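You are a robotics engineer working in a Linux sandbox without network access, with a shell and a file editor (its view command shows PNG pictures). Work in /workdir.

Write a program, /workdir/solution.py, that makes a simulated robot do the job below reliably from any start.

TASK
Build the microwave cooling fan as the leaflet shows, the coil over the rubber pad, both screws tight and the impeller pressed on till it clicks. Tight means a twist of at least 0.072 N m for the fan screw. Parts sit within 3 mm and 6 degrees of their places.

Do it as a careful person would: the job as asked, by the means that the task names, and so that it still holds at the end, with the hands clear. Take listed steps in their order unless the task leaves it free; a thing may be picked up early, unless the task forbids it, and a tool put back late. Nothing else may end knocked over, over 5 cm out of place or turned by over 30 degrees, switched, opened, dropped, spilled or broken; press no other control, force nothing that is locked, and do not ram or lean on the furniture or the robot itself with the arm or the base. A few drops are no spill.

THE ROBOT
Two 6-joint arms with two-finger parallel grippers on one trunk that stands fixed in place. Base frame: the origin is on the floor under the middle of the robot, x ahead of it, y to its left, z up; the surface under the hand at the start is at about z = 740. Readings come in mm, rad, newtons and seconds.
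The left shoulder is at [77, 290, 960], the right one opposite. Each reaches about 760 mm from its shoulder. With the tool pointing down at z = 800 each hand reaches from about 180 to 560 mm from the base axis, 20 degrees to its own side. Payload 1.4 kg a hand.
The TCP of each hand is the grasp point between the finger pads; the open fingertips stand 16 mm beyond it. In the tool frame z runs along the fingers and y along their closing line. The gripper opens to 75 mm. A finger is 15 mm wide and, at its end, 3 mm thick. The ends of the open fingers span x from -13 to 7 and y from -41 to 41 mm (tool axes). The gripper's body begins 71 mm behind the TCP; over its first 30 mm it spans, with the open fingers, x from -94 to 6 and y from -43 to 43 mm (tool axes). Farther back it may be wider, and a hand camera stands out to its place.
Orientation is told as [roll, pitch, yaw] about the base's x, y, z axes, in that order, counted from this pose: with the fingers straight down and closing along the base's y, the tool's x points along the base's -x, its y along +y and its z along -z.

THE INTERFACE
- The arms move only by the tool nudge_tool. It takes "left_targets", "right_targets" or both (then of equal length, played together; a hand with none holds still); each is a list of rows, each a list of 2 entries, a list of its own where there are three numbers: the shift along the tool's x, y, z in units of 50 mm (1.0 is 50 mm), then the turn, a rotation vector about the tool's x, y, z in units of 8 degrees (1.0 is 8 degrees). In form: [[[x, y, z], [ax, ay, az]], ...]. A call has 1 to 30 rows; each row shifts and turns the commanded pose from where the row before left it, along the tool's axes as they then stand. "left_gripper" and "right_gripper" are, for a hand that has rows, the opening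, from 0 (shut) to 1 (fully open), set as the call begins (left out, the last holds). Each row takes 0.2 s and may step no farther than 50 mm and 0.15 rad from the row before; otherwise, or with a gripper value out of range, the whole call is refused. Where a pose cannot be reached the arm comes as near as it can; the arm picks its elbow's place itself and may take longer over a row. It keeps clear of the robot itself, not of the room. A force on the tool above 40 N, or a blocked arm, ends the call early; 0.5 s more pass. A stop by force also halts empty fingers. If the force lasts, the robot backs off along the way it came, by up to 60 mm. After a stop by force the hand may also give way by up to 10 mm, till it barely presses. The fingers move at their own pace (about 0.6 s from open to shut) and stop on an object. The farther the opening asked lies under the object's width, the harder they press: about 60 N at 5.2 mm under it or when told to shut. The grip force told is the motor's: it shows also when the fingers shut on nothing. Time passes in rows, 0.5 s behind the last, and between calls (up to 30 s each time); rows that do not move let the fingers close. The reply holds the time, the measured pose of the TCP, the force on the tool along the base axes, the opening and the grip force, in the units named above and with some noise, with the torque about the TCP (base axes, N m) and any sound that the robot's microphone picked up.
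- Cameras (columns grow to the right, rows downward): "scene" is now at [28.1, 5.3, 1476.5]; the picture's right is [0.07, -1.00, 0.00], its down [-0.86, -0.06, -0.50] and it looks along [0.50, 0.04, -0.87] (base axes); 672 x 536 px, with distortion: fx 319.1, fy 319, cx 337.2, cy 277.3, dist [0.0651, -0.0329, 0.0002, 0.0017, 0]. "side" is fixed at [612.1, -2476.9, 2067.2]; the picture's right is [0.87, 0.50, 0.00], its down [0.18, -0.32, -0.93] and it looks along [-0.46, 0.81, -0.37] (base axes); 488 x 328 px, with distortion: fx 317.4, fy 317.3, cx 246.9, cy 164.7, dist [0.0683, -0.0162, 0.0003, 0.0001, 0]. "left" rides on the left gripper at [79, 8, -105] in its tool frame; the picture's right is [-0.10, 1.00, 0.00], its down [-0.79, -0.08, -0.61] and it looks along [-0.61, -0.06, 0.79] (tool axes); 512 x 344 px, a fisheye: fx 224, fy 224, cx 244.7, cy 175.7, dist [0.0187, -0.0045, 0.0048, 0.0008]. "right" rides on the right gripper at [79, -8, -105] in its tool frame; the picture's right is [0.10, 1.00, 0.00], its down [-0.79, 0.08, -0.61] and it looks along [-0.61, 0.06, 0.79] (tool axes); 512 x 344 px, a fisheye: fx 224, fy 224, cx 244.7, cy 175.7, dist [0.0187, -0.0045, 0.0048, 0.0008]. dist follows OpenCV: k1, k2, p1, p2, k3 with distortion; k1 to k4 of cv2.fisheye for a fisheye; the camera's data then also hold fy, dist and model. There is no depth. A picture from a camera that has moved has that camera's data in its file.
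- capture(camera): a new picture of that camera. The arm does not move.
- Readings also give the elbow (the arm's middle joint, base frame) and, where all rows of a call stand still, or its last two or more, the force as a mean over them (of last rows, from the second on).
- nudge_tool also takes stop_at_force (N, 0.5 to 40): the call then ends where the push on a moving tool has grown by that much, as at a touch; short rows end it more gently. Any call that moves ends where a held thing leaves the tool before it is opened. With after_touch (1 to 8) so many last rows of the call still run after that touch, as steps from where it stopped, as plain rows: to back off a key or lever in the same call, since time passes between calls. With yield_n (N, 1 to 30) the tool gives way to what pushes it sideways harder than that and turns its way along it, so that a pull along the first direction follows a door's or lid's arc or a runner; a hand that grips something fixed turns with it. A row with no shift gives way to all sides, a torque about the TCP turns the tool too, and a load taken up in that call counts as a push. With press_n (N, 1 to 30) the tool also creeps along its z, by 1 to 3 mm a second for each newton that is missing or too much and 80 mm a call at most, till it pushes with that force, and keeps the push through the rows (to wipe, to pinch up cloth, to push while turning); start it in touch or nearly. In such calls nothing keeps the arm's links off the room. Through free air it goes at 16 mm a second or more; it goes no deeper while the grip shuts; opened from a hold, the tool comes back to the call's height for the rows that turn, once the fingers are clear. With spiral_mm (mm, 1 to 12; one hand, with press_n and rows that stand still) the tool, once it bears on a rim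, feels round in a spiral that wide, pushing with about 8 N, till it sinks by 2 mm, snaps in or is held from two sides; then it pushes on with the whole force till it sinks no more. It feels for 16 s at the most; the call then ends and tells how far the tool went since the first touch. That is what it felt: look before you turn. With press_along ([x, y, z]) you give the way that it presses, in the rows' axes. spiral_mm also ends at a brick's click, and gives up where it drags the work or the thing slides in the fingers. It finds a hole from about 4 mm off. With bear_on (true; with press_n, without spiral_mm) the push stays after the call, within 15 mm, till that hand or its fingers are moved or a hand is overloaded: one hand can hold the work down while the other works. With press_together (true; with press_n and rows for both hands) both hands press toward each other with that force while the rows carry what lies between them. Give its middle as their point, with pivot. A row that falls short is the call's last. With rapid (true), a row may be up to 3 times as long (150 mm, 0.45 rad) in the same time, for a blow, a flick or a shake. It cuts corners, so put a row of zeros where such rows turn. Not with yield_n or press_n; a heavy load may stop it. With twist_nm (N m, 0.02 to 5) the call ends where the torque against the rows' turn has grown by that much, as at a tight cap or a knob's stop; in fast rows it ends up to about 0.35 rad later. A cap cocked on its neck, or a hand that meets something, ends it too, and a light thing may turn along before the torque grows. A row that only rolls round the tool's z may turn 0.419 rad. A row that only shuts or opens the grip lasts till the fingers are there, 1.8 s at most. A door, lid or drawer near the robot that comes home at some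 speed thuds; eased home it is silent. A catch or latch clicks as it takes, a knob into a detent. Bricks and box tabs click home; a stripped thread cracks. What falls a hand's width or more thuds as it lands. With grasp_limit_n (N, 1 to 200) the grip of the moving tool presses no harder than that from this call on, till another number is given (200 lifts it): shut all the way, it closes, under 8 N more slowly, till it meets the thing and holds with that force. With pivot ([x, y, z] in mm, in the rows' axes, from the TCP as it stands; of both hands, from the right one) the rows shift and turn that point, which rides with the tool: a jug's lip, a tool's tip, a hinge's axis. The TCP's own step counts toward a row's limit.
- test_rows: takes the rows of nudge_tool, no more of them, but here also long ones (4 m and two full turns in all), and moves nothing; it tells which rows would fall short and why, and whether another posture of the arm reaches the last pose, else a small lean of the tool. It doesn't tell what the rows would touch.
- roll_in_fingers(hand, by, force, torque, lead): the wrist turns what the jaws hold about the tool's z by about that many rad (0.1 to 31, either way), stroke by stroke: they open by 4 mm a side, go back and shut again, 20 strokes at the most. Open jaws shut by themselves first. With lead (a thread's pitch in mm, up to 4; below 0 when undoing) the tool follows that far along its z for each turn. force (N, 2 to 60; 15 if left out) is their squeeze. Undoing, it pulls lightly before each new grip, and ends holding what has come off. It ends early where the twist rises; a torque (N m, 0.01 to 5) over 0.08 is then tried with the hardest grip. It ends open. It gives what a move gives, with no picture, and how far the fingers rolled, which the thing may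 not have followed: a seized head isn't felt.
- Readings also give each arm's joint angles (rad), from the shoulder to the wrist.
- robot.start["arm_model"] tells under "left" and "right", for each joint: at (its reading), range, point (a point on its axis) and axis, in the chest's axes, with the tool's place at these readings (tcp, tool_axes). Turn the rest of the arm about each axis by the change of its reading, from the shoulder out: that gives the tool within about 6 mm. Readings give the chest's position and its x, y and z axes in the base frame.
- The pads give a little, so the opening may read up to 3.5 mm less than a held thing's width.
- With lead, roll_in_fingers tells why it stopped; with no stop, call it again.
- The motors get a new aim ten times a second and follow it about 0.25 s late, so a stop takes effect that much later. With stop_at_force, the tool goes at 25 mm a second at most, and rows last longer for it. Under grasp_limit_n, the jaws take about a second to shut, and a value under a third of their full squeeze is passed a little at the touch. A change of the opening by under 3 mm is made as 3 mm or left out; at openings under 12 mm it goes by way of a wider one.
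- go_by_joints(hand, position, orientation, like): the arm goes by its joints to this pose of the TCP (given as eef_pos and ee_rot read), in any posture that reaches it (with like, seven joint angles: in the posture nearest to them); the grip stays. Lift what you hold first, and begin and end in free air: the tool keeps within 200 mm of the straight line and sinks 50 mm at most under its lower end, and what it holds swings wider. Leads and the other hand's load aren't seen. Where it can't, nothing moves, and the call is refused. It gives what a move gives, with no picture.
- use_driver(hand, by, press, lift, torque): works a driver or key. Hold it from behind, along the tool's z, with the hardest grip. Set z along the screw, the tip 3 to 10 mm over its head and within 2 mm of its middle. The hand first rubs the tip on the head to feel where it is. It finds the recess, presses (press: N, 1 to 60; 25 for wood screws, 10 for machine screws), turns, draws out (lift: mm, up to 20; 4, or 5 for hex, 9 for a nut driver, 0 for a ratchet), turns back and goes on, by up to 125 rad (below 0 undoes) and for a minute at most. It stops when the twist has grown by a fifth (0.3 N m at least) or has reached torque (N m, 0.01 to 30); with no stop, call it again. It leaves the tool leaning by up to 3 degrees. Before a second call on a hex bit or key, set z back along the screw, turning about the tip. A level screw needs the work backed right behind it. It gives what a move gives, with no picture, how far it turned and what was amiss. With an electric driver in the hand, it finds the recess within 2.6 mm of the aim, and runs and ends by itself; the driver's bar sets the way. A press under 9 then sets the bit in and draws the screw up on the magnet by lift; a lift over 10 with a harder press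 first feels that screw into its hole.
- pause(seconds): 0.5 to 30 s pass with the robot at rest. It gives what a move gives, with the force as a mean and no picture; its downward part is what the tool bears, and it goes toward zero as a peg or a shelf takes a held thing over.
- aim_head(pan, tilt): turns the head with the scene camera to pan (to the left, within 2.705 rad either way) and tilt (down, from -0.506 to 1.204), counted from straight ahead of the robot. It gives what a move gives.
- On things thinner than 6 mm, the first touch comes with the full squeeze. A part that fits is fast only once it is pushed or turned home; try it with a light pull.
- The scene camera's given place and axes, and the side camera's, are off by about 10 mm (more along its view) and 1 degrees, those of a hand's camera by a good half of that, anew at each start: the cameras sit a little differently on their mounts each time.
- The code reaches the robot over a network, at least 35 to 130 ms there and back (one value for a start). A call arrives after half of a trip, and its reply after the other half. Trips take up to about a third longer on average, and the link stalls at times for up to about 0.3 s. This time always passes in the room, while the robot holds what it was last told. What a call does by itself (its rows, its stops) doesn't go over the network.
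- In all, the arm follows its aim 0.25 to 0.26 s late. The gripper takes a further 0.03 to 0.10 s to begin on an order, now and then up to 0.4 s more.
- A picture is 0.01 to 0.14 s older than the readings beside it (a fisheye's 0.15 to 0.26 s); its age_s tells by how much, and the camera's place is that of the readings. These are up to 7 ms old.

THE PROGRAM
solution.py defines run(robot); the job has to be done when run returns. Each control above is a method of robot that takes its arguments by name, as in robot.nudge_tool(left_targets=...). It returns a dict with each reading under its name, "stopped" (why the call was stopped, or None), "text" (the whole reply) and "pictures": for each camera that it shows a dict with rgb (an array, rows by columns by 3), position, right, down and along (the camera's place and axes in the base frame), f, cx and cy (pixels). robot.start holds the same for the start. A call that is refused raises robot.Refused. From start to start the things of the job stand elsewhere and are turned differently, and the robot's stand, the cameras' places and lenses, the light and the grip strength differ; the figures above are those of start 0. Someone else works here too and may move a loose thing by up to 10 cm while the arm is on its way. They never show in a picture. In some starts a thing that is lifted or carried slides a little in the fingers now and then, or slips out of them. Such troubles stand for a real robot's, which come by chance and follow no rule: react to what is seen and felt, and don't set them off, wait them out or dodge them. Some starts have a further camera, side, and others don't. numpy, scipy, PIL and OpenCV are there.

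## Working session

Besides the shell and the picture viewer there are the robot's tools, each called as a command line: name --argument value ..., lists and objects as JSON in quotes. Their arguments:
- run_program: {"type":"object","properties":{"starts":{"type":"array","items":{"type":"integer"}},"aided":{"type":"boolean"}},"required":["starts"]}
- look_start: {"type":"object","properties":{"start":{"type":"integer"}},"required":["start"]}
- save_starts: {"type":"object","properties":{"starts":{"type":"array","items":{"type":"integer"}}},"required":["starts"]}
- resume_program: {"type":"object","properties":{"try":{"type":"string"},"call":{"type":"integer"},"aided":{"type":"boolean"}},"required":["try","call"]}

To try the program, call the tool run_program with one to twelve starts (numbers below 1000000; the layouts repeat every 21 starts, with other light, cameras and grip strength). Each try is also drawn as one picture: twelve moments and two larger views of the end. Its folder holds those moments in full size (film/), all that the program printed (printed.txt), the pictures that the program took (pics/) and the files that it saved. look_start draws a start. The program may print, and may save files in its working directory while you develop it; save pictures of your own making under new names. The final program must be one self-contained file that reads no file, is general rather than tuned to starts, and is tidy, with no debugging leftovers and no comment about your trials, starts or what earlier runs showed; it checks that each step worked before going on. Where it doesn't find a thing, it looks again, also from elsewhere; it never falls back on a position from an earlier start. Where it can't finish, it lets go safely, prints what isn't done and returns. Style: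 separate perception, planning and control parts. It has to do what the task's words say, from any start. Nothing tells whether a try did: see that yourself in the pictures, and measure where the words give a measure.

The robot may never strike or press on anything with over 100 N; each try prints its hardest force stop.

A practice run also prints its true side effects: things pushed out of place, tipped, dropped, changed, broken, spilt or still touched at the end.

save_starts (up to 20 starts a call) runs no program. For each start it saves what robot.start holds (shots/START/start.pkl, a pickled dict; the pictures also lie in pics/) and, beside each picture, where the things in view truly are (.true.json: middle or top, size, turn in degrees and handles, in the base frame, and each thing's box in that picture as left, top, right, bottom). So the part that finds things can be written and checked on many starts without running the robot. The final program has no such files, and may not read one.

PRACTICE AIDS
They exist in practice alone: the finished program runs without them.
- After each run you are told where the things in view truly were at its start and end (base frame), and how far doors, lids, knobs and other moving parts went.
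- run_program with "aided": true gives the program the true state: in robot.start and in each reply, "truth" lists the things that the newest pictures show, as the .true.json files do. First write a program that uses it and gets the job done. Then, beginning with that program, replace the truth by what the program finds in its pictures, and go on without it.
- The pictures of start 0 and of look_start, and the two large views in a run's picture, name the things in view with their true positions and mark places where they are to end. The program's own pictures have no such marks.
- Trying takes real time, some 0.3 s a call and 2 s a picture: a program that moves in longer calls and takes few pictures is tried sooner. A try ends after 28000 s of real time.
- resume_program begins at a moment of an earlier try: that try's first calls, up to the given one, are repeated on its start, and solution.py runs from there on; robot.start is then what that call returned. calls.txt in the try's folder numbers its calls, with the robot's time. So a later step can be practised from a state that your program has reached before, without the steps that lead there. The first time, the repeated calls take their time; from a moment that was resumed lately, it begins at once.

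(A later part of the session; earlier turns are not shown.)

```bash
cd /workdir; cat src/60_arm.py
```

```text
# ======================================================================
# Control: the arm
# ======================================================================

class Slack:
    """Learns how far each joint's command has to lead the joint: friction, sag and the load's weight."""

    STIFFNESS = np.array([80.0, 80.0, 80.0, 10.0, 10.0, 10.0])
    NOISE = np.array([2.5, 4.0, 5.0, 4.0, 2.0, 2.0]) * 1e-3

    def __init__(self, kinematics):
        self.kinematics = kinematics
        self.state = np.r_[0, -4, -2, 0, 0, 0, 10, 27, 18, 22, 20, 19, 0] * 1e-3
        self.covariance = np.diag(np.r_[1.5, 4, 4, 3, 2, 2, 1.5, 3, 3, 3, 2, 2, 0] ** 2 * 1e-6)
        self.rest = np.zeros(6)

    def _terms(self, q, sense):
        weight = 9.81e-3 * self.kinematics.jacobian(q)[2] / self.STIFFNESS
        friction = np.ones(6)
        friction[1] += 0.06 * (self.kinematics.gravity_torques(q)[1] - 8)
        return np.c_[np.eye(6), np.diag(sense * friction), weight]

    def lead(self, q, sense=0.0):
        return self._terms(q, sense) @ self.state + self.rest * (1 - np.abs(sense))

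    def friction(self, q):
        return (self.lead(q, np.ones(6)) - self.lead(q, -np.ones(6))) / 2

    def learn_creep(self, creep):
        """The big joints were to stand still, but have crept this far."""
        self.rest[:3] = np.clip(self.rest[:3] - 1.5 * creep[:3], -0.016, 0.016)

    def learn(self, q, sense, lead):
        terms = self._terms(q, sense)[sense != 0]
        if len(terms):
            self.covariance[:6, :6] += np.diag((0.15 * self.NOISE) ** 2)
            spread = terms @ self.covariance @ terms.T + np.diag(self.NOISE[sense != 0] ** 2)
            bound = 2.5 * np.sqrt(np.diag(spread))
            gain = self.covariance @ terms.T @ np.linalg.inv(spread)
            self.state = self.state + gain @ np.clip(lead[sense != 0] - terms @ self.state, -bound, bound)
            self.covariance = self.covariance - gain @ terms @ self.covariance

    def carry(self, mass):
        self.state[12] = mass
        self.covariance[12] = self.covariance[:, 12] = 0
        self.covariance[12, 12] = (0.3 * mass) ** 2


class Arm:
    """Moves one hand along paths of true poses."""

    ROW_MM, ROW_RAD, MOST_ROWS = 50.0, np.radians(8), 30
    LONGEST_MM, LONGEST_RAD = 48.0, 0.145
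    SMALLEST_MOVE = 0.002
    TRIM_NOISE = np.array([0, 0, 0, 4.0, 1.8, 3.0]) * 1e-3
    LASH = np.array([1.5, 0.01, 0.01, 0.5, 0.8, 0.7]) * 1e-3
    WIND_UP = np.array([0.15, 0.05, 0.06, 0.06, 0.08, 0.07])

    def __init__(self, robot, side):
        self.robot, self.side = robot, side
        self.kinematics = Kinematics(side, robot.start)
        self.slack = Slack(self.kinematics)
        self.trim_lead, self.trims = np.array([0, 0, 0, 2.5, -1.3, -5.0]) * 1e-3, np.zeros(6)
        self.in_step = False
        self.heard = ""
        self.load = None
        self.mishaps = []
        self.aim = self._pose_in(robot.start)
        self.motors, self.sense = self.kinematics.solve(self.aim), np.zeros(6)
        self._read(robot.start)
        view = robot.start["pictures"][side]
        axes = Rotation.from_matrix(np.array([view["right"], view["down"], view["along"]]).T).as_matrix()
        self.calibration = Calibration(self.kinematics, inverse(self.aim) @ pose(axes, view["position"]))

    @property
    def tool(self):
        return self.calibration.tool(self.joints)

    @property
    def lowest(self):
        """The height of the fingertips."""
        return Hand.lowest(self.tool, self.opening)

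    def _pose_in(self, reply):
        axes = Rotation.from_euler("xyz", reply[self.side + "_ee_rot"]).as_matrix()
        return pose(axes, reply[self.side + "_eef_pos"]) @ TOOL_DOWN

    def _read(self, reply):
        self.reply = reply
        self.opening = reply[self.side + "_gripper_width"]
        self.squeeze = reply[self.side + "_gripper_force"] #DBG
        self.moment = reply[self.side + "_moment"][2]
        angles = self.kinematics.own_angles(np.array(reply[self.side + "_joint angles"])[Kinematics.REAL_JOINTS])
        motors = self.kinematics.refine(angles, self._pose_in(reply))
        self.sense = np.clip(self.sense + (motors - self.motors) / self.LASH, -1, 1)
        self.motors = motors
        strain = np.clip(self.kinematics.solve(self.aim) - motors, -0.08, 0.08)
        self.joints = motors - self.LASH * self.sense - self.WIND_UP * strain

    def photograph(self):
        return Picture(self.robot.capture(camera=self.side)["pictures"][self.side], self)

    def rows(self, aims, stretch):
        rows = []
        for aim in aims:
            twist = to_twist(inverse(self.aim) @ aim)
            count = int(max(norm(twist[:3]) / self.LONGEST_MM, norm(twist[3:]) / self.LONGEST_RAD) / stretch) + 1
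            for stop in [blend(self.aim, aim, (i + 1) / count) for i in range(count)]:
                twist = to_twist(inverse(self.aim) @ stop)
                rows.append([(twist[:3] / self.ROW_MM).tolist(), (twist[3:] / self.ROW_RAD).tolist()])
                self.aim = stop
        return rows

    def command(self, joint_rows, opening=None, **options):
        """Sends joint commands, one for each row."""
        rows = self.rows(self.kinematics.forward(self.kinematics.within_limits(np.array(joint_rows))),
                         3 if options.get("rapid") else 1)
        if opening is not None:
            options[self.side + "_gripper"] = float(np.clip(opening / Hand.FULL_OPENING, 0, 1))
        for first in range(0, len(rows), self.MOST_ROWS):
            reply = self.robot.nudge_tool(**{self.side + "_targets": rows[first:first + self.MOST_ROWS]}, **options)
            self.heard += reply["text"]
            stopped = str(reply["stopped"] or "")
            if stopped:
                self.aim = self._pose_in(reply)
            self.in_step &= not stopped and "out of reach" not in reply["text"]
            self._read(reply)
            if "left the tool" in stopped or self.load and self.opening < self.load.least_opening:
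                raise Slipped(f"the {self.side} hand has lost its hold")
            if stopped:
                raise Failed(f"the {self.side} arm was stopped: {stopped}")

    def resynchronise(self):
        """Gives an absolute command, so that the commanded pose is known. The hand must be in free air."""
        if not self.in_step:
            aim = self.kinematics.forward(self.joints)
            angles = Rotation.from_matrix((aim @ TOOL_DOWN)[:3, :3]).as_euler("xyz")
            try:
                reply = self.robot.go_by_joints(hand=self.side, position=aim[:3, 3].tolist(), orientation=angles.tolist())
            except self.robot.Refused:
                return
            self.aim, self.in_step = aim, True
            self._read(reply)

    def _timed(self, path, speed):
        """Joint positions along a path, one for each row, slower toward both its ends."""
        tools = self.kinematics.forward(path)
        turns = norm(rotation_vector(tools[:-1, :3, :3].swapaxes(1, 2) @ tools[1:, :3, :3]))
        along = np.r_[0, np.cumsum(np.maximum(norm(np.diff(tools[:, :3, 3], axis=0)), 330 * turns))]
        marks = np.linspace(0, along[-1], 200)
        speeds = np.minimum(speed, np.minimum(45 + 3.5 * marks, 18 + 4 * marks[::-1]))
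        times = np.r_[0, np.cumsum(np.diff(marks) / speeds[1:])]
        stops = np.interp(np.linspace(0, times[-1], 2 + int(times[-1] / 0.2))[1:], times, marks)
        return np.stack([np.interp(stops, along, angles) for angles in path.T], -1)

    def follow(self, path, speed=225.0, press=0.0, free=True, wait=0, **options):
        """Follows a path of joint angles, leading each joint by its friction.

        The hand first waits for some rows, and at the end the shoulder pushes on downward by press (mm).
        """
        reached, sense, travelled = self.joints, np.zeros(6), np.zeros(6)
        commands = []
        for q in self._timed(np.vstack([reached, path]), speed):
            way = np.where(np.abs(q - reached) > self.SMALLEST_MOVE, np.sign(q - reached), sense)
            step = np.where(way * (q - reached) > 0, q - reached, 0)
            reached, travelled, sense = reached + step, np.where(way == sense, travelled, 0) + step, way
            commands.append(reached + self.slack.lead(q, sense))
        first = np.sign(np.round((commands[0] - self.joints - self.slack.lead(self.joints)) / 0.01))
        start = [self.joints + self.slack.lead(self.joints, share * first) for share in [0.0] * wait + [0.7]]
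        end = [commands[-1], commands[-1], reached + self.slack.lead(reached)]
        if press:
            end = [commands[-1], commands[-1] + self._lowering(press / 2)] + [self._pressing(reached, press)] * 2
        self.command(start + commands + end, **options)
        if free and not press and self.kinematics.bend(reached) > 0.45:
            self.slack.learn(reached, sense * (np.abs(travelled) > 0.012), commands[-1] - self.joints)

    def line_to(self, goal, start=None):
        start = self.tool if start is None else start
        path = straight(self.calibration, start, goal)
        if path is None:
            ends, margins = self.calibration.joints(np.array([start, goal]))
            if margins[1] < 0.005:
                raise Failed(f"the {self.side} arm does not reach there")
            return joint_line(*ends)
        return path

    def glide(self, *goals, speed=120.0, **options):
        """Goes in straight lines through these poses."""
        self.follow(np.vstack([self.line_to(goal, start) for start, goal in zip((None, *goals), goals)]), speed, **options)

    def land(self, *goals, speed=80.0, tolerance=3.5):
        """Glides, and comes anew from a little higher while it ends too far off."""
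        target = apply(goals[-1], Hand.PAD)
        for attempt in range(3):
            self.glide(*goals, speed=speed)
            error = apply(self.tool, Hand.PAD) - target
            say('     land', now(), error, 'bend %.2f'%self.kinematics.bend(self.joints)) #DBG
            if norm(error) < tolerance + 1.5 * attempt:
                return
            self.rise(10 - min(error[2], 5))
            goals = [moved(goals[-1], -0.6 * np.clip(error, -5, 5))]

    def sweep(self, path, opening=None, press=0.0):
        """Sets the fingers, then turns the wrist quickly along a path. The shoulder may press down meanwhile."""
        stops = np.vstack([self.joints, path[(len(path) - 1) % 2::2]])
        senses = np.clip(np.diff(stops, axis=0) * (0, 0, 0, 1, 1, 1) / self.SMALLEST_MOVE, -1, 1) + SHOULDER * bool(press)
        rows = [q + self.slack.lead(q, sense) + self._lowering(press) for q, sense in zip(stops[1:], senses)]
        start = np.r_[path[0, :3], self.joints[3:]]
        waiting = [] if opening is None else [start + self.slack.lead(start)] * 3
        self.command(waiting + rows + rows[-1:], opening, rapid=True)

    def grip(self, opening, **options):
        """Shuts or opens the fingers, the arm's command staying as it is."""
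        self.command([self.kinematics.solve(self.aim)], opening, **options)

    def take(self, load):
        self.load = load
        self.slack.carry(load.part.mass)

    def release(self, opening):
        self.load = None
        self.slack.carry(0.0)
        self.grip(min(opening, Hand.FULL_OPENING), grasp_limit_n=200)

    def rise(self, height, speed=120.0):
        """Goes straight up, or by the shoulder where that is out of reach."""
        path = straight(self.calibration, self.tool, raised(self.calibration, self.tool, height))
        self.follow(joint_line(self.joints, self.joints - self._lowering(height)) if path is None else path, speed, free=False)

    def _lowering(self, depth):
        """The turn of the shoulder that lowers the hand by this much."""
        return SHOULDER * depth / -self.kinematics.jacobian(self.joints)[2, 1]

    def _yielding(self, q, force):
        """How far the joints give under a force that the fingertips exert."""
        return self.kinematics.jacobian(q, apply(self.kinematics.forward(q), Hand.PAD))[:3].T @ force * 1e-3 / Slack.STIFFNESS

    def _pressing(self, q, depth):
        """The command that presses down by the shoulder while friction keeps the other joints still."""
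        lowering = self._lowering(depth)
        braced = self._yielding(q, -UP)
        bound = 0.6 * self.slack.friction(q)
        return q + self.slack.lead(q, SHOULDER) + lowering + np.clip(braced * lowering[1] / braced[1], -bound, bound) * (1 - SHOULDER)

    def _lowered_to(self, point, height):
        """The joint angles at which the shoulder alone has brought a point of the hand to this height."""
        q = self.joints
        for _ in range(3):
            place = apply(self.calibration.tool(q), point)
            q = q + SHOULDER * (height - place[2]) / self.kinematics.jacobian(q, place)[2, 1]
        return q

    def hover_for(self, goal, gap):
        """The pose from which the shoulder alone lowers the hand to the goal."""
        q, _ = self.calibration.joints(goal)
        return self.calibration.tool(q + SHOULDER * gap / self.kinematics.jacobian(q)[2, 1])

    def trim(self, goal, point, tolerance, span=0.0, tries=3, level=False):
        """Corrects with the wrist where a point of the hand will come down, or where it is if it stays level.

        The span (mm) weighs the hand's turn. Returns how far (mm) it still misses.
        """
        target = apply(goal, point)
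        weights = np.array([1, 1, 0, 9, 9, span])
        for attempt in range(tries + 1):
            q = self.joints if level else self._lowered_to(point, target[2])
            tool = self.calibration.tool(q)
            error = weights * np.r_[target - apply(tool, point), rotation_vector(goal[:3, :3] @ tool[:3, :3].T)]
            miss = norm(error[[0, 1, 5]])
            if miss < tolerance * (1 + 0.25 * attempt) or attempt == tries:
                return miss
            effects = self.kinematics.jacobian(q, target)
            effects = weights[:, None] * (effects - (not level) * np.outer(effects[:, 1], effects[2] / effects[2, 1]))
            steps = [np.linalg.solve(e.T @ e + np.diag([1, 1, 1, 1, 1, 60.0]), e.T @ error)
                     for e in (effects * np.r_[0, 0, 0, used] for used in itertools.product((0, 1), repeat=3))]
            self._step_wrist(min(steps[1:], key=lambda step: norm(error - effects @ step) ** 2 + 60 * step[5] ** 2
                                 + (norm(effects.T) ** 2) @ (self.TRIM_NOISE * (step != 0)) ** 2))

    def _step_wrist(self, step):
        """Lands wrist joints finely: each backs off, and then comes to its goal from the same side as ever."""
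        q, motors, used = self.joints, self.motors, 1.0 * (step != 0)
        back = q + step - 0.018 * used + self.slack.lead(q, -used)
        stroke = q + step + self.slack.lead(q, used) + self.trim_lead * used
        self.command([back] * (2 if np.abs(step).max() < 0.03 else 3) + [stroke] * 3 + [q + step + self.slack.lead(q)])
        say('     wrist', now(), self.side, (step*1e3).round()[3:], 'short', ((q+step-self.joints)*used*1e3).round(1)[3:], 'lead', ((self.trim_lead+self.slack.lead(q,used))*1e3).round()[3:], 'creep', ((self.motors-motors)*1e3).round(1)[:3], 'rest', (self.slack.rest*1e3).round()[:3]) #DBG
        self.slack.learn_creep(self.motors - motors)
        self.trims += used
        self.trim_lead += used * np.clip(q + step - self.joints, -0.012, 0.012) / np.clip(self.trims + 0.5, 1, 4)

    def dip(self, point, height, press, opening=None):
        """Lowers a point of the hand to this height by the shoulder alone, and presses on by some mm."""
        q, end = self.joints, self._pressing(self._lowered_to(point, height), press)
        start = q + self.slack.lead(q, SHOULDER)
        self.command([start + share * (end - start) for share in (0.15, 0.45, 0.75, 1, 1)], opening)

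    def rub(self, strength=3.0):
        """Keeps pressing while it pushes sideways all round, ever harder, till the part finds its guide."""
        pressing = self.kinematics.solve(self.aim)
        angles, forces = np.arange(14) * 1.87, np.linspace(1.2, strength, 14)
        self.command([pressing + self._yielding(self.joints, force * np.array([np.cos(a), np.sin(a), 0])) * (1, 0, 1, 1, 1, 6)
                      for a, force in zip(angles, forces)] + [pressing])

    def push(self, force, rows=5):
        """Presses straight down with this force (N)."""
        q, start = self.joints, self.kinematics.solve(self.aim)
        yielding = self._yielding(q, -force * UP)
        end = q + self.slack.lead(q, np.clip(yielding / self.slack.friction(q), -1, 1) * (SHOULDER + 0.5 * (1 - SHOULDER))) + yielding
        self.command(np.linspace(start, end, rows + 1)[1:])

    def ease(self, rows=2):
        """Takes the strain off the arm where it is."""
        self.command(np.linspace(self.kinematics.solve(self.aim), self.joints + self.slack.lead(self.joints), rows + 1)[1:])
```

```bash
cd /workdir; cat src/90_job.py src/70_scout.py
```

```text
# ======================================================================
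# The job
# ======================================================================

ATTEMPTS = 6


def survey(crew):
    crew.wake()
    crew.glance()
    crew.tour()


def gather(crew):
    for _ in range(6):
        transfer = plan_gathering(crew.arms, crew.bench)
        if transfer is None:
            return
        say(now(), 'PLAN drag', transfer.grasp.thing.part.name, transfer.grasp.arm.side, 'cost %.1f'%transfer.cost, transfer.grasp.thing.middle, 'tilt %.2f'%(np.pi-lean(transfer.grasp.tool))) #DBG
        if hover(crew, transfer.grasp):
            drag(transfer.grasp, transfer.goal)


def fetch(crew, slot):
    """Gets a part for this slot into a hand. Returns the arm and the pose in which the part is to end."""
    bench = crew.bench
    for _ in range(8):
        if not any(thing.part is slot.part for thing in bench.loose):
            crew.seek(slot.part)
        transfer = plan_fetch(crew.arms, bench, slot)
        if transfer is None:
            raise Failed(f"no {slot.part.name} lies within reach")
        grasp = transfer.grasp
        say(now(), 'PLAN', slot.part.name, grasp.arm.side, 'relay '+grasp.thing.part.name if transfer.relay else '', 'cost %.1f'%transfer.cost, grasp.thing.middle, 'tilt %.2f %.2f'%(np.pi-lean(grasp.tool), np.pi-lean(transfer.goal@inverse(grasp.held))), 'J6 %.1f %.1f'%tuple(grasp.arm.calibration.joints(np.array([grasp.tool,transfer.goal@inverse(grasp.held)]))[0][:,5]), 'bend %.2f %.2f'%(grasp.bend,grasp.arm.kinematics.bend(grasp.arm.calibration.joints(transfer.goal@inverse(grasp.held))[0])), 'grip', grasp.grip and grasp.grip.width) #DBG
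        if not hover(crew, grasp):
            continue
        if grasp.grip is None:
            drag(grasp, transfer.goal)
            continue
        pick(bench, grasp)
        if not transfer.relay:
            return grasp.arm, (plan_fitting([present_grasp(grasp.arm)], slot, bench, bench.relief()) or transfer).goal
        set_down(crew, grasp.arm, transfer.goal)
    raise Failed(f"the {slot.part.name} could not be taken up")


def fill(crew, slot):
    if len(crew.bench.built) == LEAFLET.index(slot):
        arm, goal = fetch(crew, slot)
        Fitting(crew, arm, slot, goal).run()


def tighten(crew, slot):
    Screwing(crew, crew.bench.built[LEAFLET.index(slot)]).run()


def list_steps():
    """The leaflet's steps with their wording. The screws are tightened once both stand in their holes."""
    steps = [(f"fit the {slot.part.name}", fill, slot) for slot in LEAFLET]
    screws = [slot for slot in LEAFLET if slot.part is SCREW]
    after = LEAFLET.index(screws[-1]) + 1
    return steps[:after] + [("tighten a screw", tighten, slot) for slot in screws] + steps[after:]


def get_clear(crew):
    """Lifts the working hand, with its load, off whatever it is at."""
    arm = crew.working
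    arm.ease()
    if arm.load is None:
        arm.release(arm.opening + RELEASE_ROOM)
    points = Hand.finger_points(round(arm.opening)) if arm.load is None else arm.load.points
    points = apply(arm.tool, points)
    below = max(crew.bench.relief().widened(12.0)[BENCH.cells(points)].max(), TABLE_Z)
    arm.rise(np.clip(below + 20 - points[:, 2].min(), 15, 130), speed=60)


def recover(crew, trouble):
    """After a mishap: gets the hand clear and empty, and finds again what is no longer where it was."""
    arm, bench, lost = crew.working, crew.bench, None
    if arm:
        if arm.load and (isinstance(trouble, Slipped) or arm.opening < arm.load.least_opening):
            lost = arm.load.at(arm.tool)
            arm.release(lost.part.grips[0].width + RELEASE_ROOM)
        arm.mishaps.append(arm.joints)
        get_clear(crew)
    if isinstance(trouble, Gone) and trouble.thing is bench.base:
        crew.seek_base()
    elif isinstance(trouble, Gone):
        lost = trouble.thing
        bench.remove(lost)
    for arm in crew.arms:
        if arm.load:
            set_down(crew, arm, plan_parking(arm, bench))
    if lost:
        crew.seek(lost.part, lost.middle)


def persist(crew, step, *arguments):
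    """Does a step, starting it anew after each mishap."""
    trouble = None
    for _ in range(ATTEMPTS):
        try:
            if trouble:
                recover(crew, trouble)
            return step(crew, *arguments)
        except Failed as failure:
            print(f"Trouble: {failure}.")
            say(now(), 'TROUBLE', failure); report(crew.arms[0].robot) #DBG
            trouble = failure
    raise trouble


def stand_down(crew):
    """Puts down whatever is still held, and brings the hands to the robot's sides."""
    try:
        if crew.working:
            get_clear(crew)
        for arm in crew.arms:
            if arm.load:
                set_down(crew, arm, plan_parking(arm, crew.bench))
        crew.withdraw()
    except Failed as failure:
        print(f"The hands could not be withdrawn: {failure}.")


def run(robot):
    crew, steps = Crew(robot), list_steps()
    try:
        survey(crew)
        persist(crew, gather)
        while steps:
            persist(crew, *steps[0][1:])
            steps.pop(0)
        print("The fan is built.")
    except Failed as failure:
        print(f"Given up, as {failure}. Not done: {'; '.join(wording for wording, *_ in steps)}.")
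    stand_down(crew)


# ======================================================================
# Control: moving about and looking round
# ======================================================================

class Crew:
    """The two arms at the bench. One works while the other waits at its side."""

    # Poses of the left hand (x, y, yaw, pitch), high and near the robot; the right hand's are mirrored.
    WAITING = (255, 470, 0.5, 0.0)
    FIRST_VIEWS = ((300, 400, 0, -0.55), (320, 270, -0.5, -0.35), (290, 240, 0, 0.1), (330, 110, 0, -0.55),
                   (300, 40, -0.9, 0), (275, 300, 0, -0.1), WAITING)
    HEIGHT = 950.0

    def __init__(self, robot):
        self.arms = [Arm(robot, side) for side in SIDES]
        self.bench = Bench()
        self.pictures = []
        self.working = None

    def posture(self, arm, x, y, yaw, pitch):
        side = np.sign(arm.kinematics.root[1])
        return arm.calibration.joints(tool_pose((x, side * y, self.HEIGHT), side * yaw, pitch))[0]

    def travel(self, arm, joints, opening=None):
        """Brings an arm to a posture, over all that stands on the bench."""
        if self.working not in (None, arm):
            self.withdraw()
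        self.working = arm
        arm.resynchronise()
        widest = max(opening or 0, arm.opening)
        arm.follow(plan_transit(arm.calibration, self.bench.relief(), arm.joints, joints, widest, arm.load), opening=opening)

    def approach(self, arm, tool, opening=None):
        joints, margin = arm.calibration.joints(tool)
        if margin < 0.01:
            raise Failed(f"the {arm.side} arm does not reach there")
        self.travel(arm, joints, opening)

    def withdraw(self):
        if self.working:
            self.travel(self.working, self.posture(self.working, *self.WAITING))
            self.working = None

    def view(self, arm, target, distance, earlier=()):
        """A picture of a place, in a list; the list is empty if this arm cannot look there."""
        postures = np.array([picture.joints for picture in earlier if picture.arm is arm])
        joints = plan_view(arm, target, self.bench.relief(), distance, postures)
        if joints is None:
            return []
        self.travel(arm, joints, None if arm.load else Hand.FULL_OPENING)
        return [arm.photograph()]

    def views(self, target, distances):
        """Pictures of a place from several sides, by the working arm unless it is loaded or does not reach."""
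        pictures = []
        for arm in sorted(self.arms, key=lambda arm: (arm.load is not None, arm is not self.working)):
            for distance in distances[len(pictures):]:
                pictures += self.view(arm, target, distance, pictures)
        return pictures

    def wake(self):
        """Brings both arms to their sides, and finds how their cameras sit."""
        for arm in self.arms:
            arm.resynchronise()
            arm.follow(joint_line(arm.joints, self.posture(arm, *self.WAITING)), opening=Hand.FULL_OPENING)
            wide = arm.photograph()
            arm.grip(35)
            arm.calibration.find_mount([wide, arm.photograph()])

    def glance(self):
        """Finds the base and the leaflet from near the robot, before any hand goes out over the bench."""
        for arm in self.arms:
            pictures = []
            for view in self.FIRST_VIEWS:
                arm.follow(joint_line(arm.joints, self.posture(arm, *view)), opening=Hand.FULL_OPENING)
                pictures.append(arm.photograph())
            arm.calibration.find_tint(pictures)
            self.pictures += pictures
        calibrate(self.bench.find_base(self.pictures))
        self.bench.refine(self.pictures, 16)
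        self.bench.clutter, self.bench.bare = map_clutter(self.pictures, self.bench.things)
        self.bench.clutter[self.bench.clutter > TABLE_Z + 25] += 55

    def tour(self):
        """Looks at the base from many postures, which calibrates the arms, and over the whole bench."""
        for arm in self.arms:
            pictures = []
            for distance in (290, 330, 270, 310):
                pictures += self.view(arm, self.bench.base.middle, distance, pictures)
            self.pictures += pictures
            for _ in range(3):
                self.pictures += self.view(arm, least_seen(arm, self.bench, self.pictures), 290)
        self.bench.refine(self.pictures, 8)
        self.bench.survey(self.pictures)
        self.bench.refine(self.pictures, 2)
        self.bench.clutter, self.bench.bare = map_clutter(self.pictures, self.bench.things)

    def seek(self, part, near=None):
        """Looks for a missing part: round a place, then in the first pictures, then afresh all over the bench."""
        bench, wanted = self.bench, self.bench.missing(part)
        if near is not None:
            bench.find(part, self.views(np.r_[near[:2], TABLE_Z], (280, 250)), Chart.around(near, 140))
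        if bench.missing(part) == wanted:
            bench.find(part, self.pictures, ignored=bench.vacated)
        if bench.missing(part) == wanted:
            pictures = []
            for arm in sorted(self.arms, key=lambda arm: arm is not self.working):
                for _ in range(5):
                    pictures += self.view(arm, least_seen(arm, bench, pictures), 270)
            bench.find(part, pictures)

    def seek_base(self):
        """Makes sure of the base's place, and looks for it anew if it has been moved."""
        pictures = self.views(self.bench.base.middle, (300, 330, 280))
        if all(self.bench.sight_base(picture) is None for picture in pictures):
            self.bench.find_base(pictures)

    def confirm_last_built(self, pictures):
        """Makes sure that the part last put in is there, looking from other sides where it does not show."""
        bench = self.bench
        shown = [bench.shows_last_built(picture) for picture in pictures]
        if not any(shown):
            shown += [bench.shows_last_built(picture) for picture in self.views(bench.assembly[-1].middle, (230, 260))]
        if not any(shown) and shown.count(False) > 1:
            raise Failed(f"the {bench.built.pop().part.name} is not in its place")
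```

```bash
cd /workdir; cat src/50_plan.py
```

```text
# ======================================================================
# Planning: free space
# ======================================================================

class Relief:
    """The heights of all that stands on the bench, to keep the hands clear of it."""

    # Grades of clearance: the room (mm) round the fingers and round the hand's casing.
    GRADES = ((1.5, 5.0), (3.0, 8.0), (5.0, 12.0), (8.0, 16.0))
    PENALTY = np.array([np.inf, 3.0, 1.2, 0.3, 0.0])

    def __init__(self, things, clutter, vacated=None):
        self.heights = clutter.copy()
        for thing in things:
            points = apply(thing.frame, thing.part.shape.skin)
            np.maximum.at(self.heights, BENCH.cells(points), points[:, 2].astype(np.float32))
        if vacated is not None:
            footprint = np.zeros(BENCH.size, np.uint8)
            cells = BENCH.cells(apply(vacated.frame, vacated.part.shape.skin))
            footprint[cells] = 1
            self.heights[footprint > 0] = 0

    @lru_cache(maxsize=12)
    def widened(self, room):
        return cv2.dilate(self.heights, BENCH.disc(room + 0.6))

    def clears(self, points, room):
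        return (points[..., 2] > self.widened(room)[BENCH.cells(points)] + room / 4).all(-1)

    def grade(self, tools, opening):
        """From 0, where the hand would hit something, to 4, where it has ample room."""
        fingers, casing = apply(tools, Hand.finger_points(round(opening))), apply(tools, Hand.casing_points())
        above = casing[..., 2].min(-1) - TABLE_Z
        return sum(self.clears(fingers, near) & self.clears(casing, far) & (above > far) for near, far in self.GRADES)


SHOULDER = np.eye(6)[1]
FOLDED = (-0.14, 2.06, 1.12, np.pi / 2, 0.0)


def joint_line(start, end):
    return np.linspace(start, end, 3 + int(np.abs(end - start).max() / 0.05))


def straight(calibration, start, end):
    """Joint angles along a straight line of the hand, or None where it is out of reach."""
    twist = to_twist(inverse(start) @ end)
    shares = np.linspace(0, 1, 3 + int(max(norm(twist[:3]), 300 * norm(twist[3:])) / 8))
    path, margins = calibration.joints(np.array([blend(start, end, share) for share in shares]))
    return path if margins.min() > 0.01 else None


def raised(calibration, tool, height):
    """The pose this much higher: straight up as far as that is in easy reach, and the rest by the shoulder."""
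    shares = np.linspace(1, 0, 9)
    joints, margins = calibration.joints(np.array([moved(tool, share * height * UP) for share in shares]))
    k = np.argmax(margins >= min(margins[-1], 0.04))
    return calibration.tool(joints[k] + SHOULDER * (1 - shares[k]) * height / calibration.kinematics.jacobian(joints[k])[2, 1])


def plan_transit(calibration, relief, start, end, opening, load=None):
    """A way from one posture to another that keeps the hand and its load over everything, or else the highest way."""
    def is_free(path, grade, room):
        tools = calibration.tool(path)
        points = apply(tools, Hand.finger_points(round(opening))[::9] if load is None else load.points)
        return (calibration.kinematics.margin(path).min() > least_margin and relief.grade(tools, opening).min() >= grade
                and relief.clears(points, room).all() and points[..., 2].min() > TABLE_Z + room)

    def ways(detour):
        for first, second in sorted(itertools.product((0.0, 0.08, 0.16, 0.28, 0.45), repeat=2), key=sum):
            stops = [start, start - first * SHOULDER, *detour, end - second * SHOULDER, end]
            up, *across, down = (joint_line(*pair) for pair in zip(stops, stops[1:]))
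            yield up, np.vstack(across), down

    least_margin = min(0.015, *calibration.kinematics.margin(np.array([start, end]))) - 0.008
    folded = [np.r_[np.clip(q[0], -0.9, 0.9), FOLDED] for q in (start, end)]
    for (grade, room), detour in itertools.product(((4, 14.0), (2, 8.0), (1, 2.0)), ([], folded)):
        for up, across, down in ways(detour):
            if is_free(across, grade, room) and (grade == 1 or is_free(np.vstack([up[1:], down[:-1]]), 1, 2.0)):
                return np.vstack([up, across, down])
    say('    NO FREE WAY') #DBG
    return np.vstack(max(ways(folded), key=lambda way: np.minimum(calibration.kinematics.margin(way[1]), 0).sum() * 1e3
                         + calibration.tool(way[1])[:, 2, 3].min()))


def plan_view(arm, target, relief, distance, earlier=()):
    """A posture in which the camera looks at the target, as unlike the earlier postures as may be; or None."""
    tools = (turn(2, HEADINGS)[:, None] @ turn(1, np.arange(-1.0, 0.4, 0.15)) @ TOOL_DOWN).reshape(-1, 4, 4)
    sight = unit(np.array([-0.2, 0.0, 1.0]))
    tools[:, :3, 3] = target - apply(tools, arm.calibration.mount[:3, 3] + distance * sight)
    joints, margins = arm.calibration.joints(tools)
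    costs = 2 + 2 * (tools[:, 2, :3] @ sight) + 0.1 * norm(joints - arm.joints) + 0.03 / np.maximum(margins, 0.01)
    if len(earlier):
        costs -= np.minimum(norm((joints[:, None] - earlier) * (2, 1, 1, 1, 1, 0.5)).min(1), 1.5)
    usable = (margins > 0.08) & (Hand.lowest(tools, Hand.FULL_OPENING) > TABLE_Z + 35)
    if usable.any():
        usable[usable] = relief.grade(moved(tools[usable], -20 * UP), Hand.FULL_OPENING) == 4
    return joints[usable][costs[usable].argmin()] if usable.any() else None


# ======================================================================
# Planning: grasps
# ======================================================================

@dataclass
class Grasp:
    """How a hand takes a thing: the thing's pose in the tool's frame, and how wide the fingers come."""

    arm: object
    thing: Thing
    grip: Grip
    in_hand: np.ndarray
    on_table: bool = False
    askew: float = 0.0
    opening: float = 0.0
    cost: float = 0.0

    @property
    def tool(self):
        return self.thing.frame @ inverse(self.in_hand)

    @property
    def bend(self):
        return self.arm.kinematics.bend(self.arm.calibration.joints(self.tool)[0])

    @property
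    def held(self):
        """The thing's pose in the tool's frame once the fingers are shut."""
        return self.grip.squared(self.in_hand) if self.askew else self.in_hand


@dataclass
class Transfer:
    """A grasp and the pose to which it brings the thing: into its slot, or to a better place on the table.

    A grasp without a grip drags the thing there.
    """

    grasp: Grasp
    goal: np.ndarray
    cost: float
    relay: bool = False


PITCHES = np.r_[-0.8, -0.76, np.arange(-0.7, 0.75, 0.1)]
MOST_TILT = 0.83
PICK_HOVER = 32.0
PLACE_HOVER = 20.0
RELEASE_ROOM = 7.0
DRAG = 45.0
HANDY_SPOT = np.array([340.0, 0.0])


def closing_lines(frame, grip, rough):
    """The ways in which the pads may close."""
    if grip.axis is None:
        lines = np.c_[np.cos(HEADINGS), np.sin(HEADINGS)] @ frame[:3, :2].T
    else:
        lines = frame[:3, grip.axis] * np.array([[1]] if grip.one_way and not rough else [[1], [-1]])
    return lines[np.abs(lines[:, 2]) < 0.45]


def list_grasps(arm, thing, rough):
    grasps = []
    for grip in thing.part.grips:
        for askew, line in itertools.product(lattice(0.25, grip.swivel * rough)[:, 0], closing_lines(thing.frame, grip, rough)):
            line = apply(turn(2, askew), line)
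            down = unit(line * line[2] - UP)
            point = thing.middle if askew else apply(thing.frame, grip.point)
            tools = pose(np.c_[np.cross(line, down), line, down], point) @ turn(1, PITCHES) @ shift(*-Hand.PAD)
            depths = TABLE_Z - Hand.lowest(tools, grip.width)
            grasps += [Grasp(arm, thing, grip, inverse(moved(tool, depth * UP * (depth > -2))) @ thing.frame, depth > -2, askew)
                       for tool, depth in zip(tools, depths)]
    return grasps


def posture_cost(arm, tools, rise):
    """What speaks against these poses of the hand, each with the line above it; infinite if out of reach."""
    joints, margins = arm.calibration.joints(tools)
    above, margins_above = arm.calibration.joints(moved(tools, rise * UP))
    margins = np.minimum(margins, margins_above)
    tilt = np.arccos(np.clip(-tools[..., 2, 2], -1, 1))
    stretch = np.maximum(1 - np.minimum(arm.kinematics.bend(joints), arm.kinematics.bend(above)) / 0.7, 0)
    wrung = np.maximum(np.abs(joints[..., 5]) - 1.6, 0)
    costs = 0.04 / np.maximum(margins, 0.025) + tilt ** 2 + 4 * stretch ** 2 + 20 * wrung ** 2 + mishap_cost(arm, joints)
    return np.where(margins > 0.025, costs, np.inf), joints


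def mishap_cost(arm, joints):
    """Grows for postures like those in which something has gone wrong."""
    return sum(2.5 * np.exp(-norm((joints - mishap) / (0.15, 0.3, 0.5, 0.4, 0.4, 0.6)) ** 2) for mishap in arm.mishaps)


def usable_grasps(arm, thing, relief, rough=False):
    """The grasps that this arm reaches, each with the opening that leaves most room."""
    usable = []
    for (grip, askew), group in itertools.groupby(list_grasps(arm, thing, rough), lambda grasp: (grasp.grip, grasp.askew)):
        grasps = list(group)
        tools = thing.frame @ inverse(np.array([grasp.in_hand for grasp in grasps]))
        costs = posture_cost(arm, tools, PICK_HOVER)[0] + grip.cost + abs(askew)
        near = np.flatnonzero(np.isfinite(costs))
        if len(near):
            openings = np.minimum(grip.width + np.array([22, 15, 10]) + 20 * min(abs(askew), 0.6), Hand.FULL_OPENING)
            penalties = np.array([Relief.PENALTY[relief.grade(moved(tools[near], 2 * UP), opening)] for opening in openings])
            usable += [replace(grasps[i], opening=openings[each.argmin()], cost=costs[i] + each.min())
                       for i, each in zip(near, penalties.T) if np.isfinite(each.min())]
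    return usable


def plan_transfer(grasps, goals, relief, rise, goal_costs=0.0, precise=False):
    """The best pair of a grasp, all being by one arm, and a goal pose of the thing; or None."""
    if not grasps:
        return None
    tools = goals @ inverse(np.array([grasp.held for grasp in grasps]))[:, None]
    costs, joints = posture_cost(grasps[0].arm, tools, rise)
    costs += np.array([grasp.cost for grasp in grasps])[:, None] + goal_costs
    if precise:
        tilts = np.arccos(np.clip(-tools[..., 2, 2], -1, 1))
        steep = np.maximum(tilts - 0.45, 0) * (grasps[0].thing.part is not SCREW)
        costs += np.where(tilts < MOST_TILT, 0.6 * np.cos(joints[..., 5]) ** 2 + 18 * steep ** 2, np.inf)
    widths = np.array([grasp.grip.width for grasp in grasps])
    best = Transfer(None, None, np.inf)
    order = np.argsort(costs, axis=None)[:3000]
    for batch in np.array_split(order, 1 + len(order) // 100):
        rows, columns = np.unravel_index(batch, costs.shape)
        totals = costs[rows, columns]
        if not totals[0] < best.cost:
            break
        for width in set(widths[rows[np.isfinite(totals)]]):
            same = (widths[rows] == width) & np.isfinite(totals)
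            opening = min(width + RELEASE_ROOM, Hand.FULL_OPENING)
            totals[same] += Relief.PENALTY[relief.grade(moved(tools[rows[same], columns[same]], 4 * UP), opening)]
        k = totals.argmin()
        if totals[k] < best.cost:
            best = Transfer(grasps[rows[k]], goals[columns[k]], totals[k])
    return best if best.grasp else None


def plan_fitting(grasps, slot, bench, relief):
    """The best way to bring a thing straight into its slot, or None."""
    angles = np.arange(0, 2 * np.pi - 0.01, slot.part.period) if slot.part.keyed else HEADINGS
    rise = bench.top + PLACE_HOVER - slot.seat
    return plan_transfer(grasps, bench.base.frame @ slot.frame @ turn(2, angles), relief, rise, precise=True)


def free_spots(bench, relief, radius, count):
    """Roomy places on the bare table that both arms reach well."""
    centres = BENCH.centres()
    room = depth_inside(bench.bare & (relief.heights == 0)) - radius
    costs = norm(centres - HANDY_SPOT) / 120 - np.minimum(room, 45) / 15 + 100 * (room < 12)
    spots = []
    for _ in range(count):
        spots.append(centres[np.unravel_index(costs.argmin(), costs.shape)])
        costs[norm(centres - spots[-1]) < 110] = np.inf
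    return spots


def lying(part, spot, yaw):
    """A part at rest on the table with its middle over this spot."""
    thing = Thing(part, planar(0, 0, yaw) @ part.rest)
    return Thing(part, moved(thing.frame, np.r_[spot - thing.middle[:2], 0]))


def present_grasp(arm):
    return Grasp(arm, arm.load.at(arm.tool), arm.load.grip, arm.load.in_hand)


def plan_parking(arm, bench):
    """A pose on the bare table for the load of this arm, or else the place from which it was taken."""
    part, relief = arm.load.part, bench.relief()
    spots = free_spots(bench, relief, part.shape.ball[1], 3)
    goals = np.array([lying(part, spot, yaw).frame for spot in spots for yaw in HEADINGS])
    transfer = plan_transfer([present_grasp(arm)], goals, relief, PICK_HOVER)
    return transfer.goal if transfer else arm.load.origin


def plan_relay(grasp_sets, arms, bench, relief, slot):
    """The best way to set a thing down where it is easier to bring into its slot, or None."""
    part, goals, goal_costs = slot.part, [], []
    is_round = not part.keyed and lean(part.rest) < 1
    for spot in free_spots(bench, relief, part.shape.ball[1], 2):
        for index, yaw in enumerate(HEADINGS):
            thing = lying(part, spot, yaw)
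            if index == 0 or not is_round:
                onward = cheapest(plan_fitting(usable_grasps(arm, thing, relief), slot, bench, relief) for arm in arms)
            goals.append(thing.frame)
            goal_costs.append(onward.cost if onward else 12.0)
    best = cheapest(plan_transfer(grasps, np.array(goals), relief, PICK_HOVER, np.array(goal_costs)) for grasps in grasp_sets)
    return best and replace(best, relay=True, cost=0.5 * best.cost + 1.5)


def plan_drag(arm, thing, relief):
    """The best way to pull a small thing nearer with the shut fingers, set down behind it; or None."""
    outward, skin = unit((thing.middle - arm.kinematics.root) * (1, 1, 0)), apply(thing.frame, thing.part.shape.skin)
    pulls = np.linspace(0, DRAG, 4)[:, None] * outward
    if thing.radius > 35 or not relief.clears(skin + UP - pulls[1:, None], 3.0).all():
        return None
    far_side = ((skin - thing.middle) @ outward).max()
    behind = planar(*(thing.middle + (far_side + 7) * outward)[:2], np.arctan2(outward[1], outward[0]))
    tools = behind @ turn(1, -np.arange(0.4, 1.0, 0.05))[:, None] @ turn(2, HEADINGS) @ TOOL_DOWN @ shift(0, 0, -Hand.TIP)
    tools = tools.reshape(-1, 4, 4)
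    tools[:, 2, 3] += TABLE_Z - Hand.lowest(tools, 0)
    joints, margins = arm.calibration.joints(tools)
    grades = np.min([relief.grade(moved(tools, 2 * UP - pull), 0) for pull in pulls], 0)
    costs = 0.1 / np.maximum(margins, 0.015) + tools[:, 2, 2] + Relief.PENALTY[grades] + mishap_cost(arm, joints)
    costs[margins < 0.015] = np.inf
    if np.isfinite(costs.min()):
        grasp = Grasp(arm, thing, None, inverse(tools[costs.argmin()]) @ thing.frame, on_table=True)
        return Transfer(grasp, moved(thing.frame, -pulls[-1]), costs.min(), relay=True)
    return None


def plan_gathering(arms, bench):
    """A drag for a part that is out of easy reach, or will be once the assembly has grown; or None."""
    for thing in bench.loose:
        relief = bench.foreseen(thing.part).relief(thing, lenient=True)
        grasps = (grasp for arm in arms for grasp in usable_grasps(arm, thing, relief, rough=True))
        if not any(grasp.cost < 4.5 and grasp.bend > 0.55 for grasp in grasps):
            transfer = cheapest(plan_drag(arm, thing, bench.relief(thing, lenient=True)) for arm in arms)
            if transfer:
                return transfer
    return None


def plan_clearing(arms, bench, thing, reach):
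    """The best way to move aside a heavier loose part that lies within this reach of a thing, or None."""
    points = apply(thing.frame, thing.part.shape.skin[::5])
    for other in bench.loose:
        if other.part.mass > thing.part.mass and other.part.shape.distance(apply(inverse(other.frame), points)).min() < reach:
            relief, slot = bench.relief(other, lenient=True), next(slot for slot in LEAFLET if slot.part is other.part)
            transfer = plan_relay([usable_grasps(arm, other, relief, rough=True) for arm in arms], arms, bench, relief, slot)
            if transfer:
                return transfer
    return None


def plan_taking(arms, bench, things, slot):
    """The best way to bring one of these things into the slot, or else to a better place; or None."""
    options = []
    for lenient, relay in itertools.product((False, True), repeat=2):
        for thing in things:
            relief = bench.relief(thing, lenient)
            sets = [usable_grasps(arm, thing, relief, rough=relay) for arm in arms]
            best = (plan_relay(sets, arms, bench, relief, slot) if relay and any(sets) else
                    cheapest(plan_fitting(grasps, slot, bench, relief) for grasps in sets))
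            options.append(best and replace(best, cost=best.cost + lenient))
        if cheapest(options) and cheapest(options).cost < 2.2 + 1.5 * relay + lenient:
            break
    return cheapest(options)


def plan_fetch(arms, bench, slot):
    """The best next move toward filling a slot, or None. What lies on the part is moved off it first."""
    things = [thing for thing in bench.loose if thing.part is slot.part]
    return (cheapest(plan_clearing(arms, bench, thing, 1.0) for thing in things)
            or plan_taking(arms, bench, things, slot)
            or cheapest(plan_drag(arm, thing, bench.relief(thing, lenient=True)) for arm in arms for thing in things)
            or cheapest(plan_clearing(arms, bench, thing, 50.0) for thing in things))


def cheapest(transfers):
    return min(filter(None, transfers), key=lambda transfer: transfer.cost, default=None)


def least_seen(arm, bench, pictures):
    """The place on this arm's side of the bench where one more picture adds most."""
    centres = BENCH.centres()
    sharpness = np.sqrt(BENCH.fuse(pictures, [picture.clear for picture in pictures], BARE, 1)[1])
    table = (cv2.blur(bench.bare.astype(np.float32), (41, 41)) > 0.4) & (norm(centres - bench.base.middle[:2]) < 440)
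    own = table & (centres[..., 1] * np.sign(arm.kinematics.root[1]) > -20)
    gain = cv2.blur(own * np.maximum(1 - sharpness, 0) ** 2, (111, 111))
    gain[~own | (norm(centres - arm.kinematics.root[:2]) > 640)] = 0
    return np.r_[centres[np.unravel_index(gain.argmax(), gain.shape)], TABLE_Z]
```

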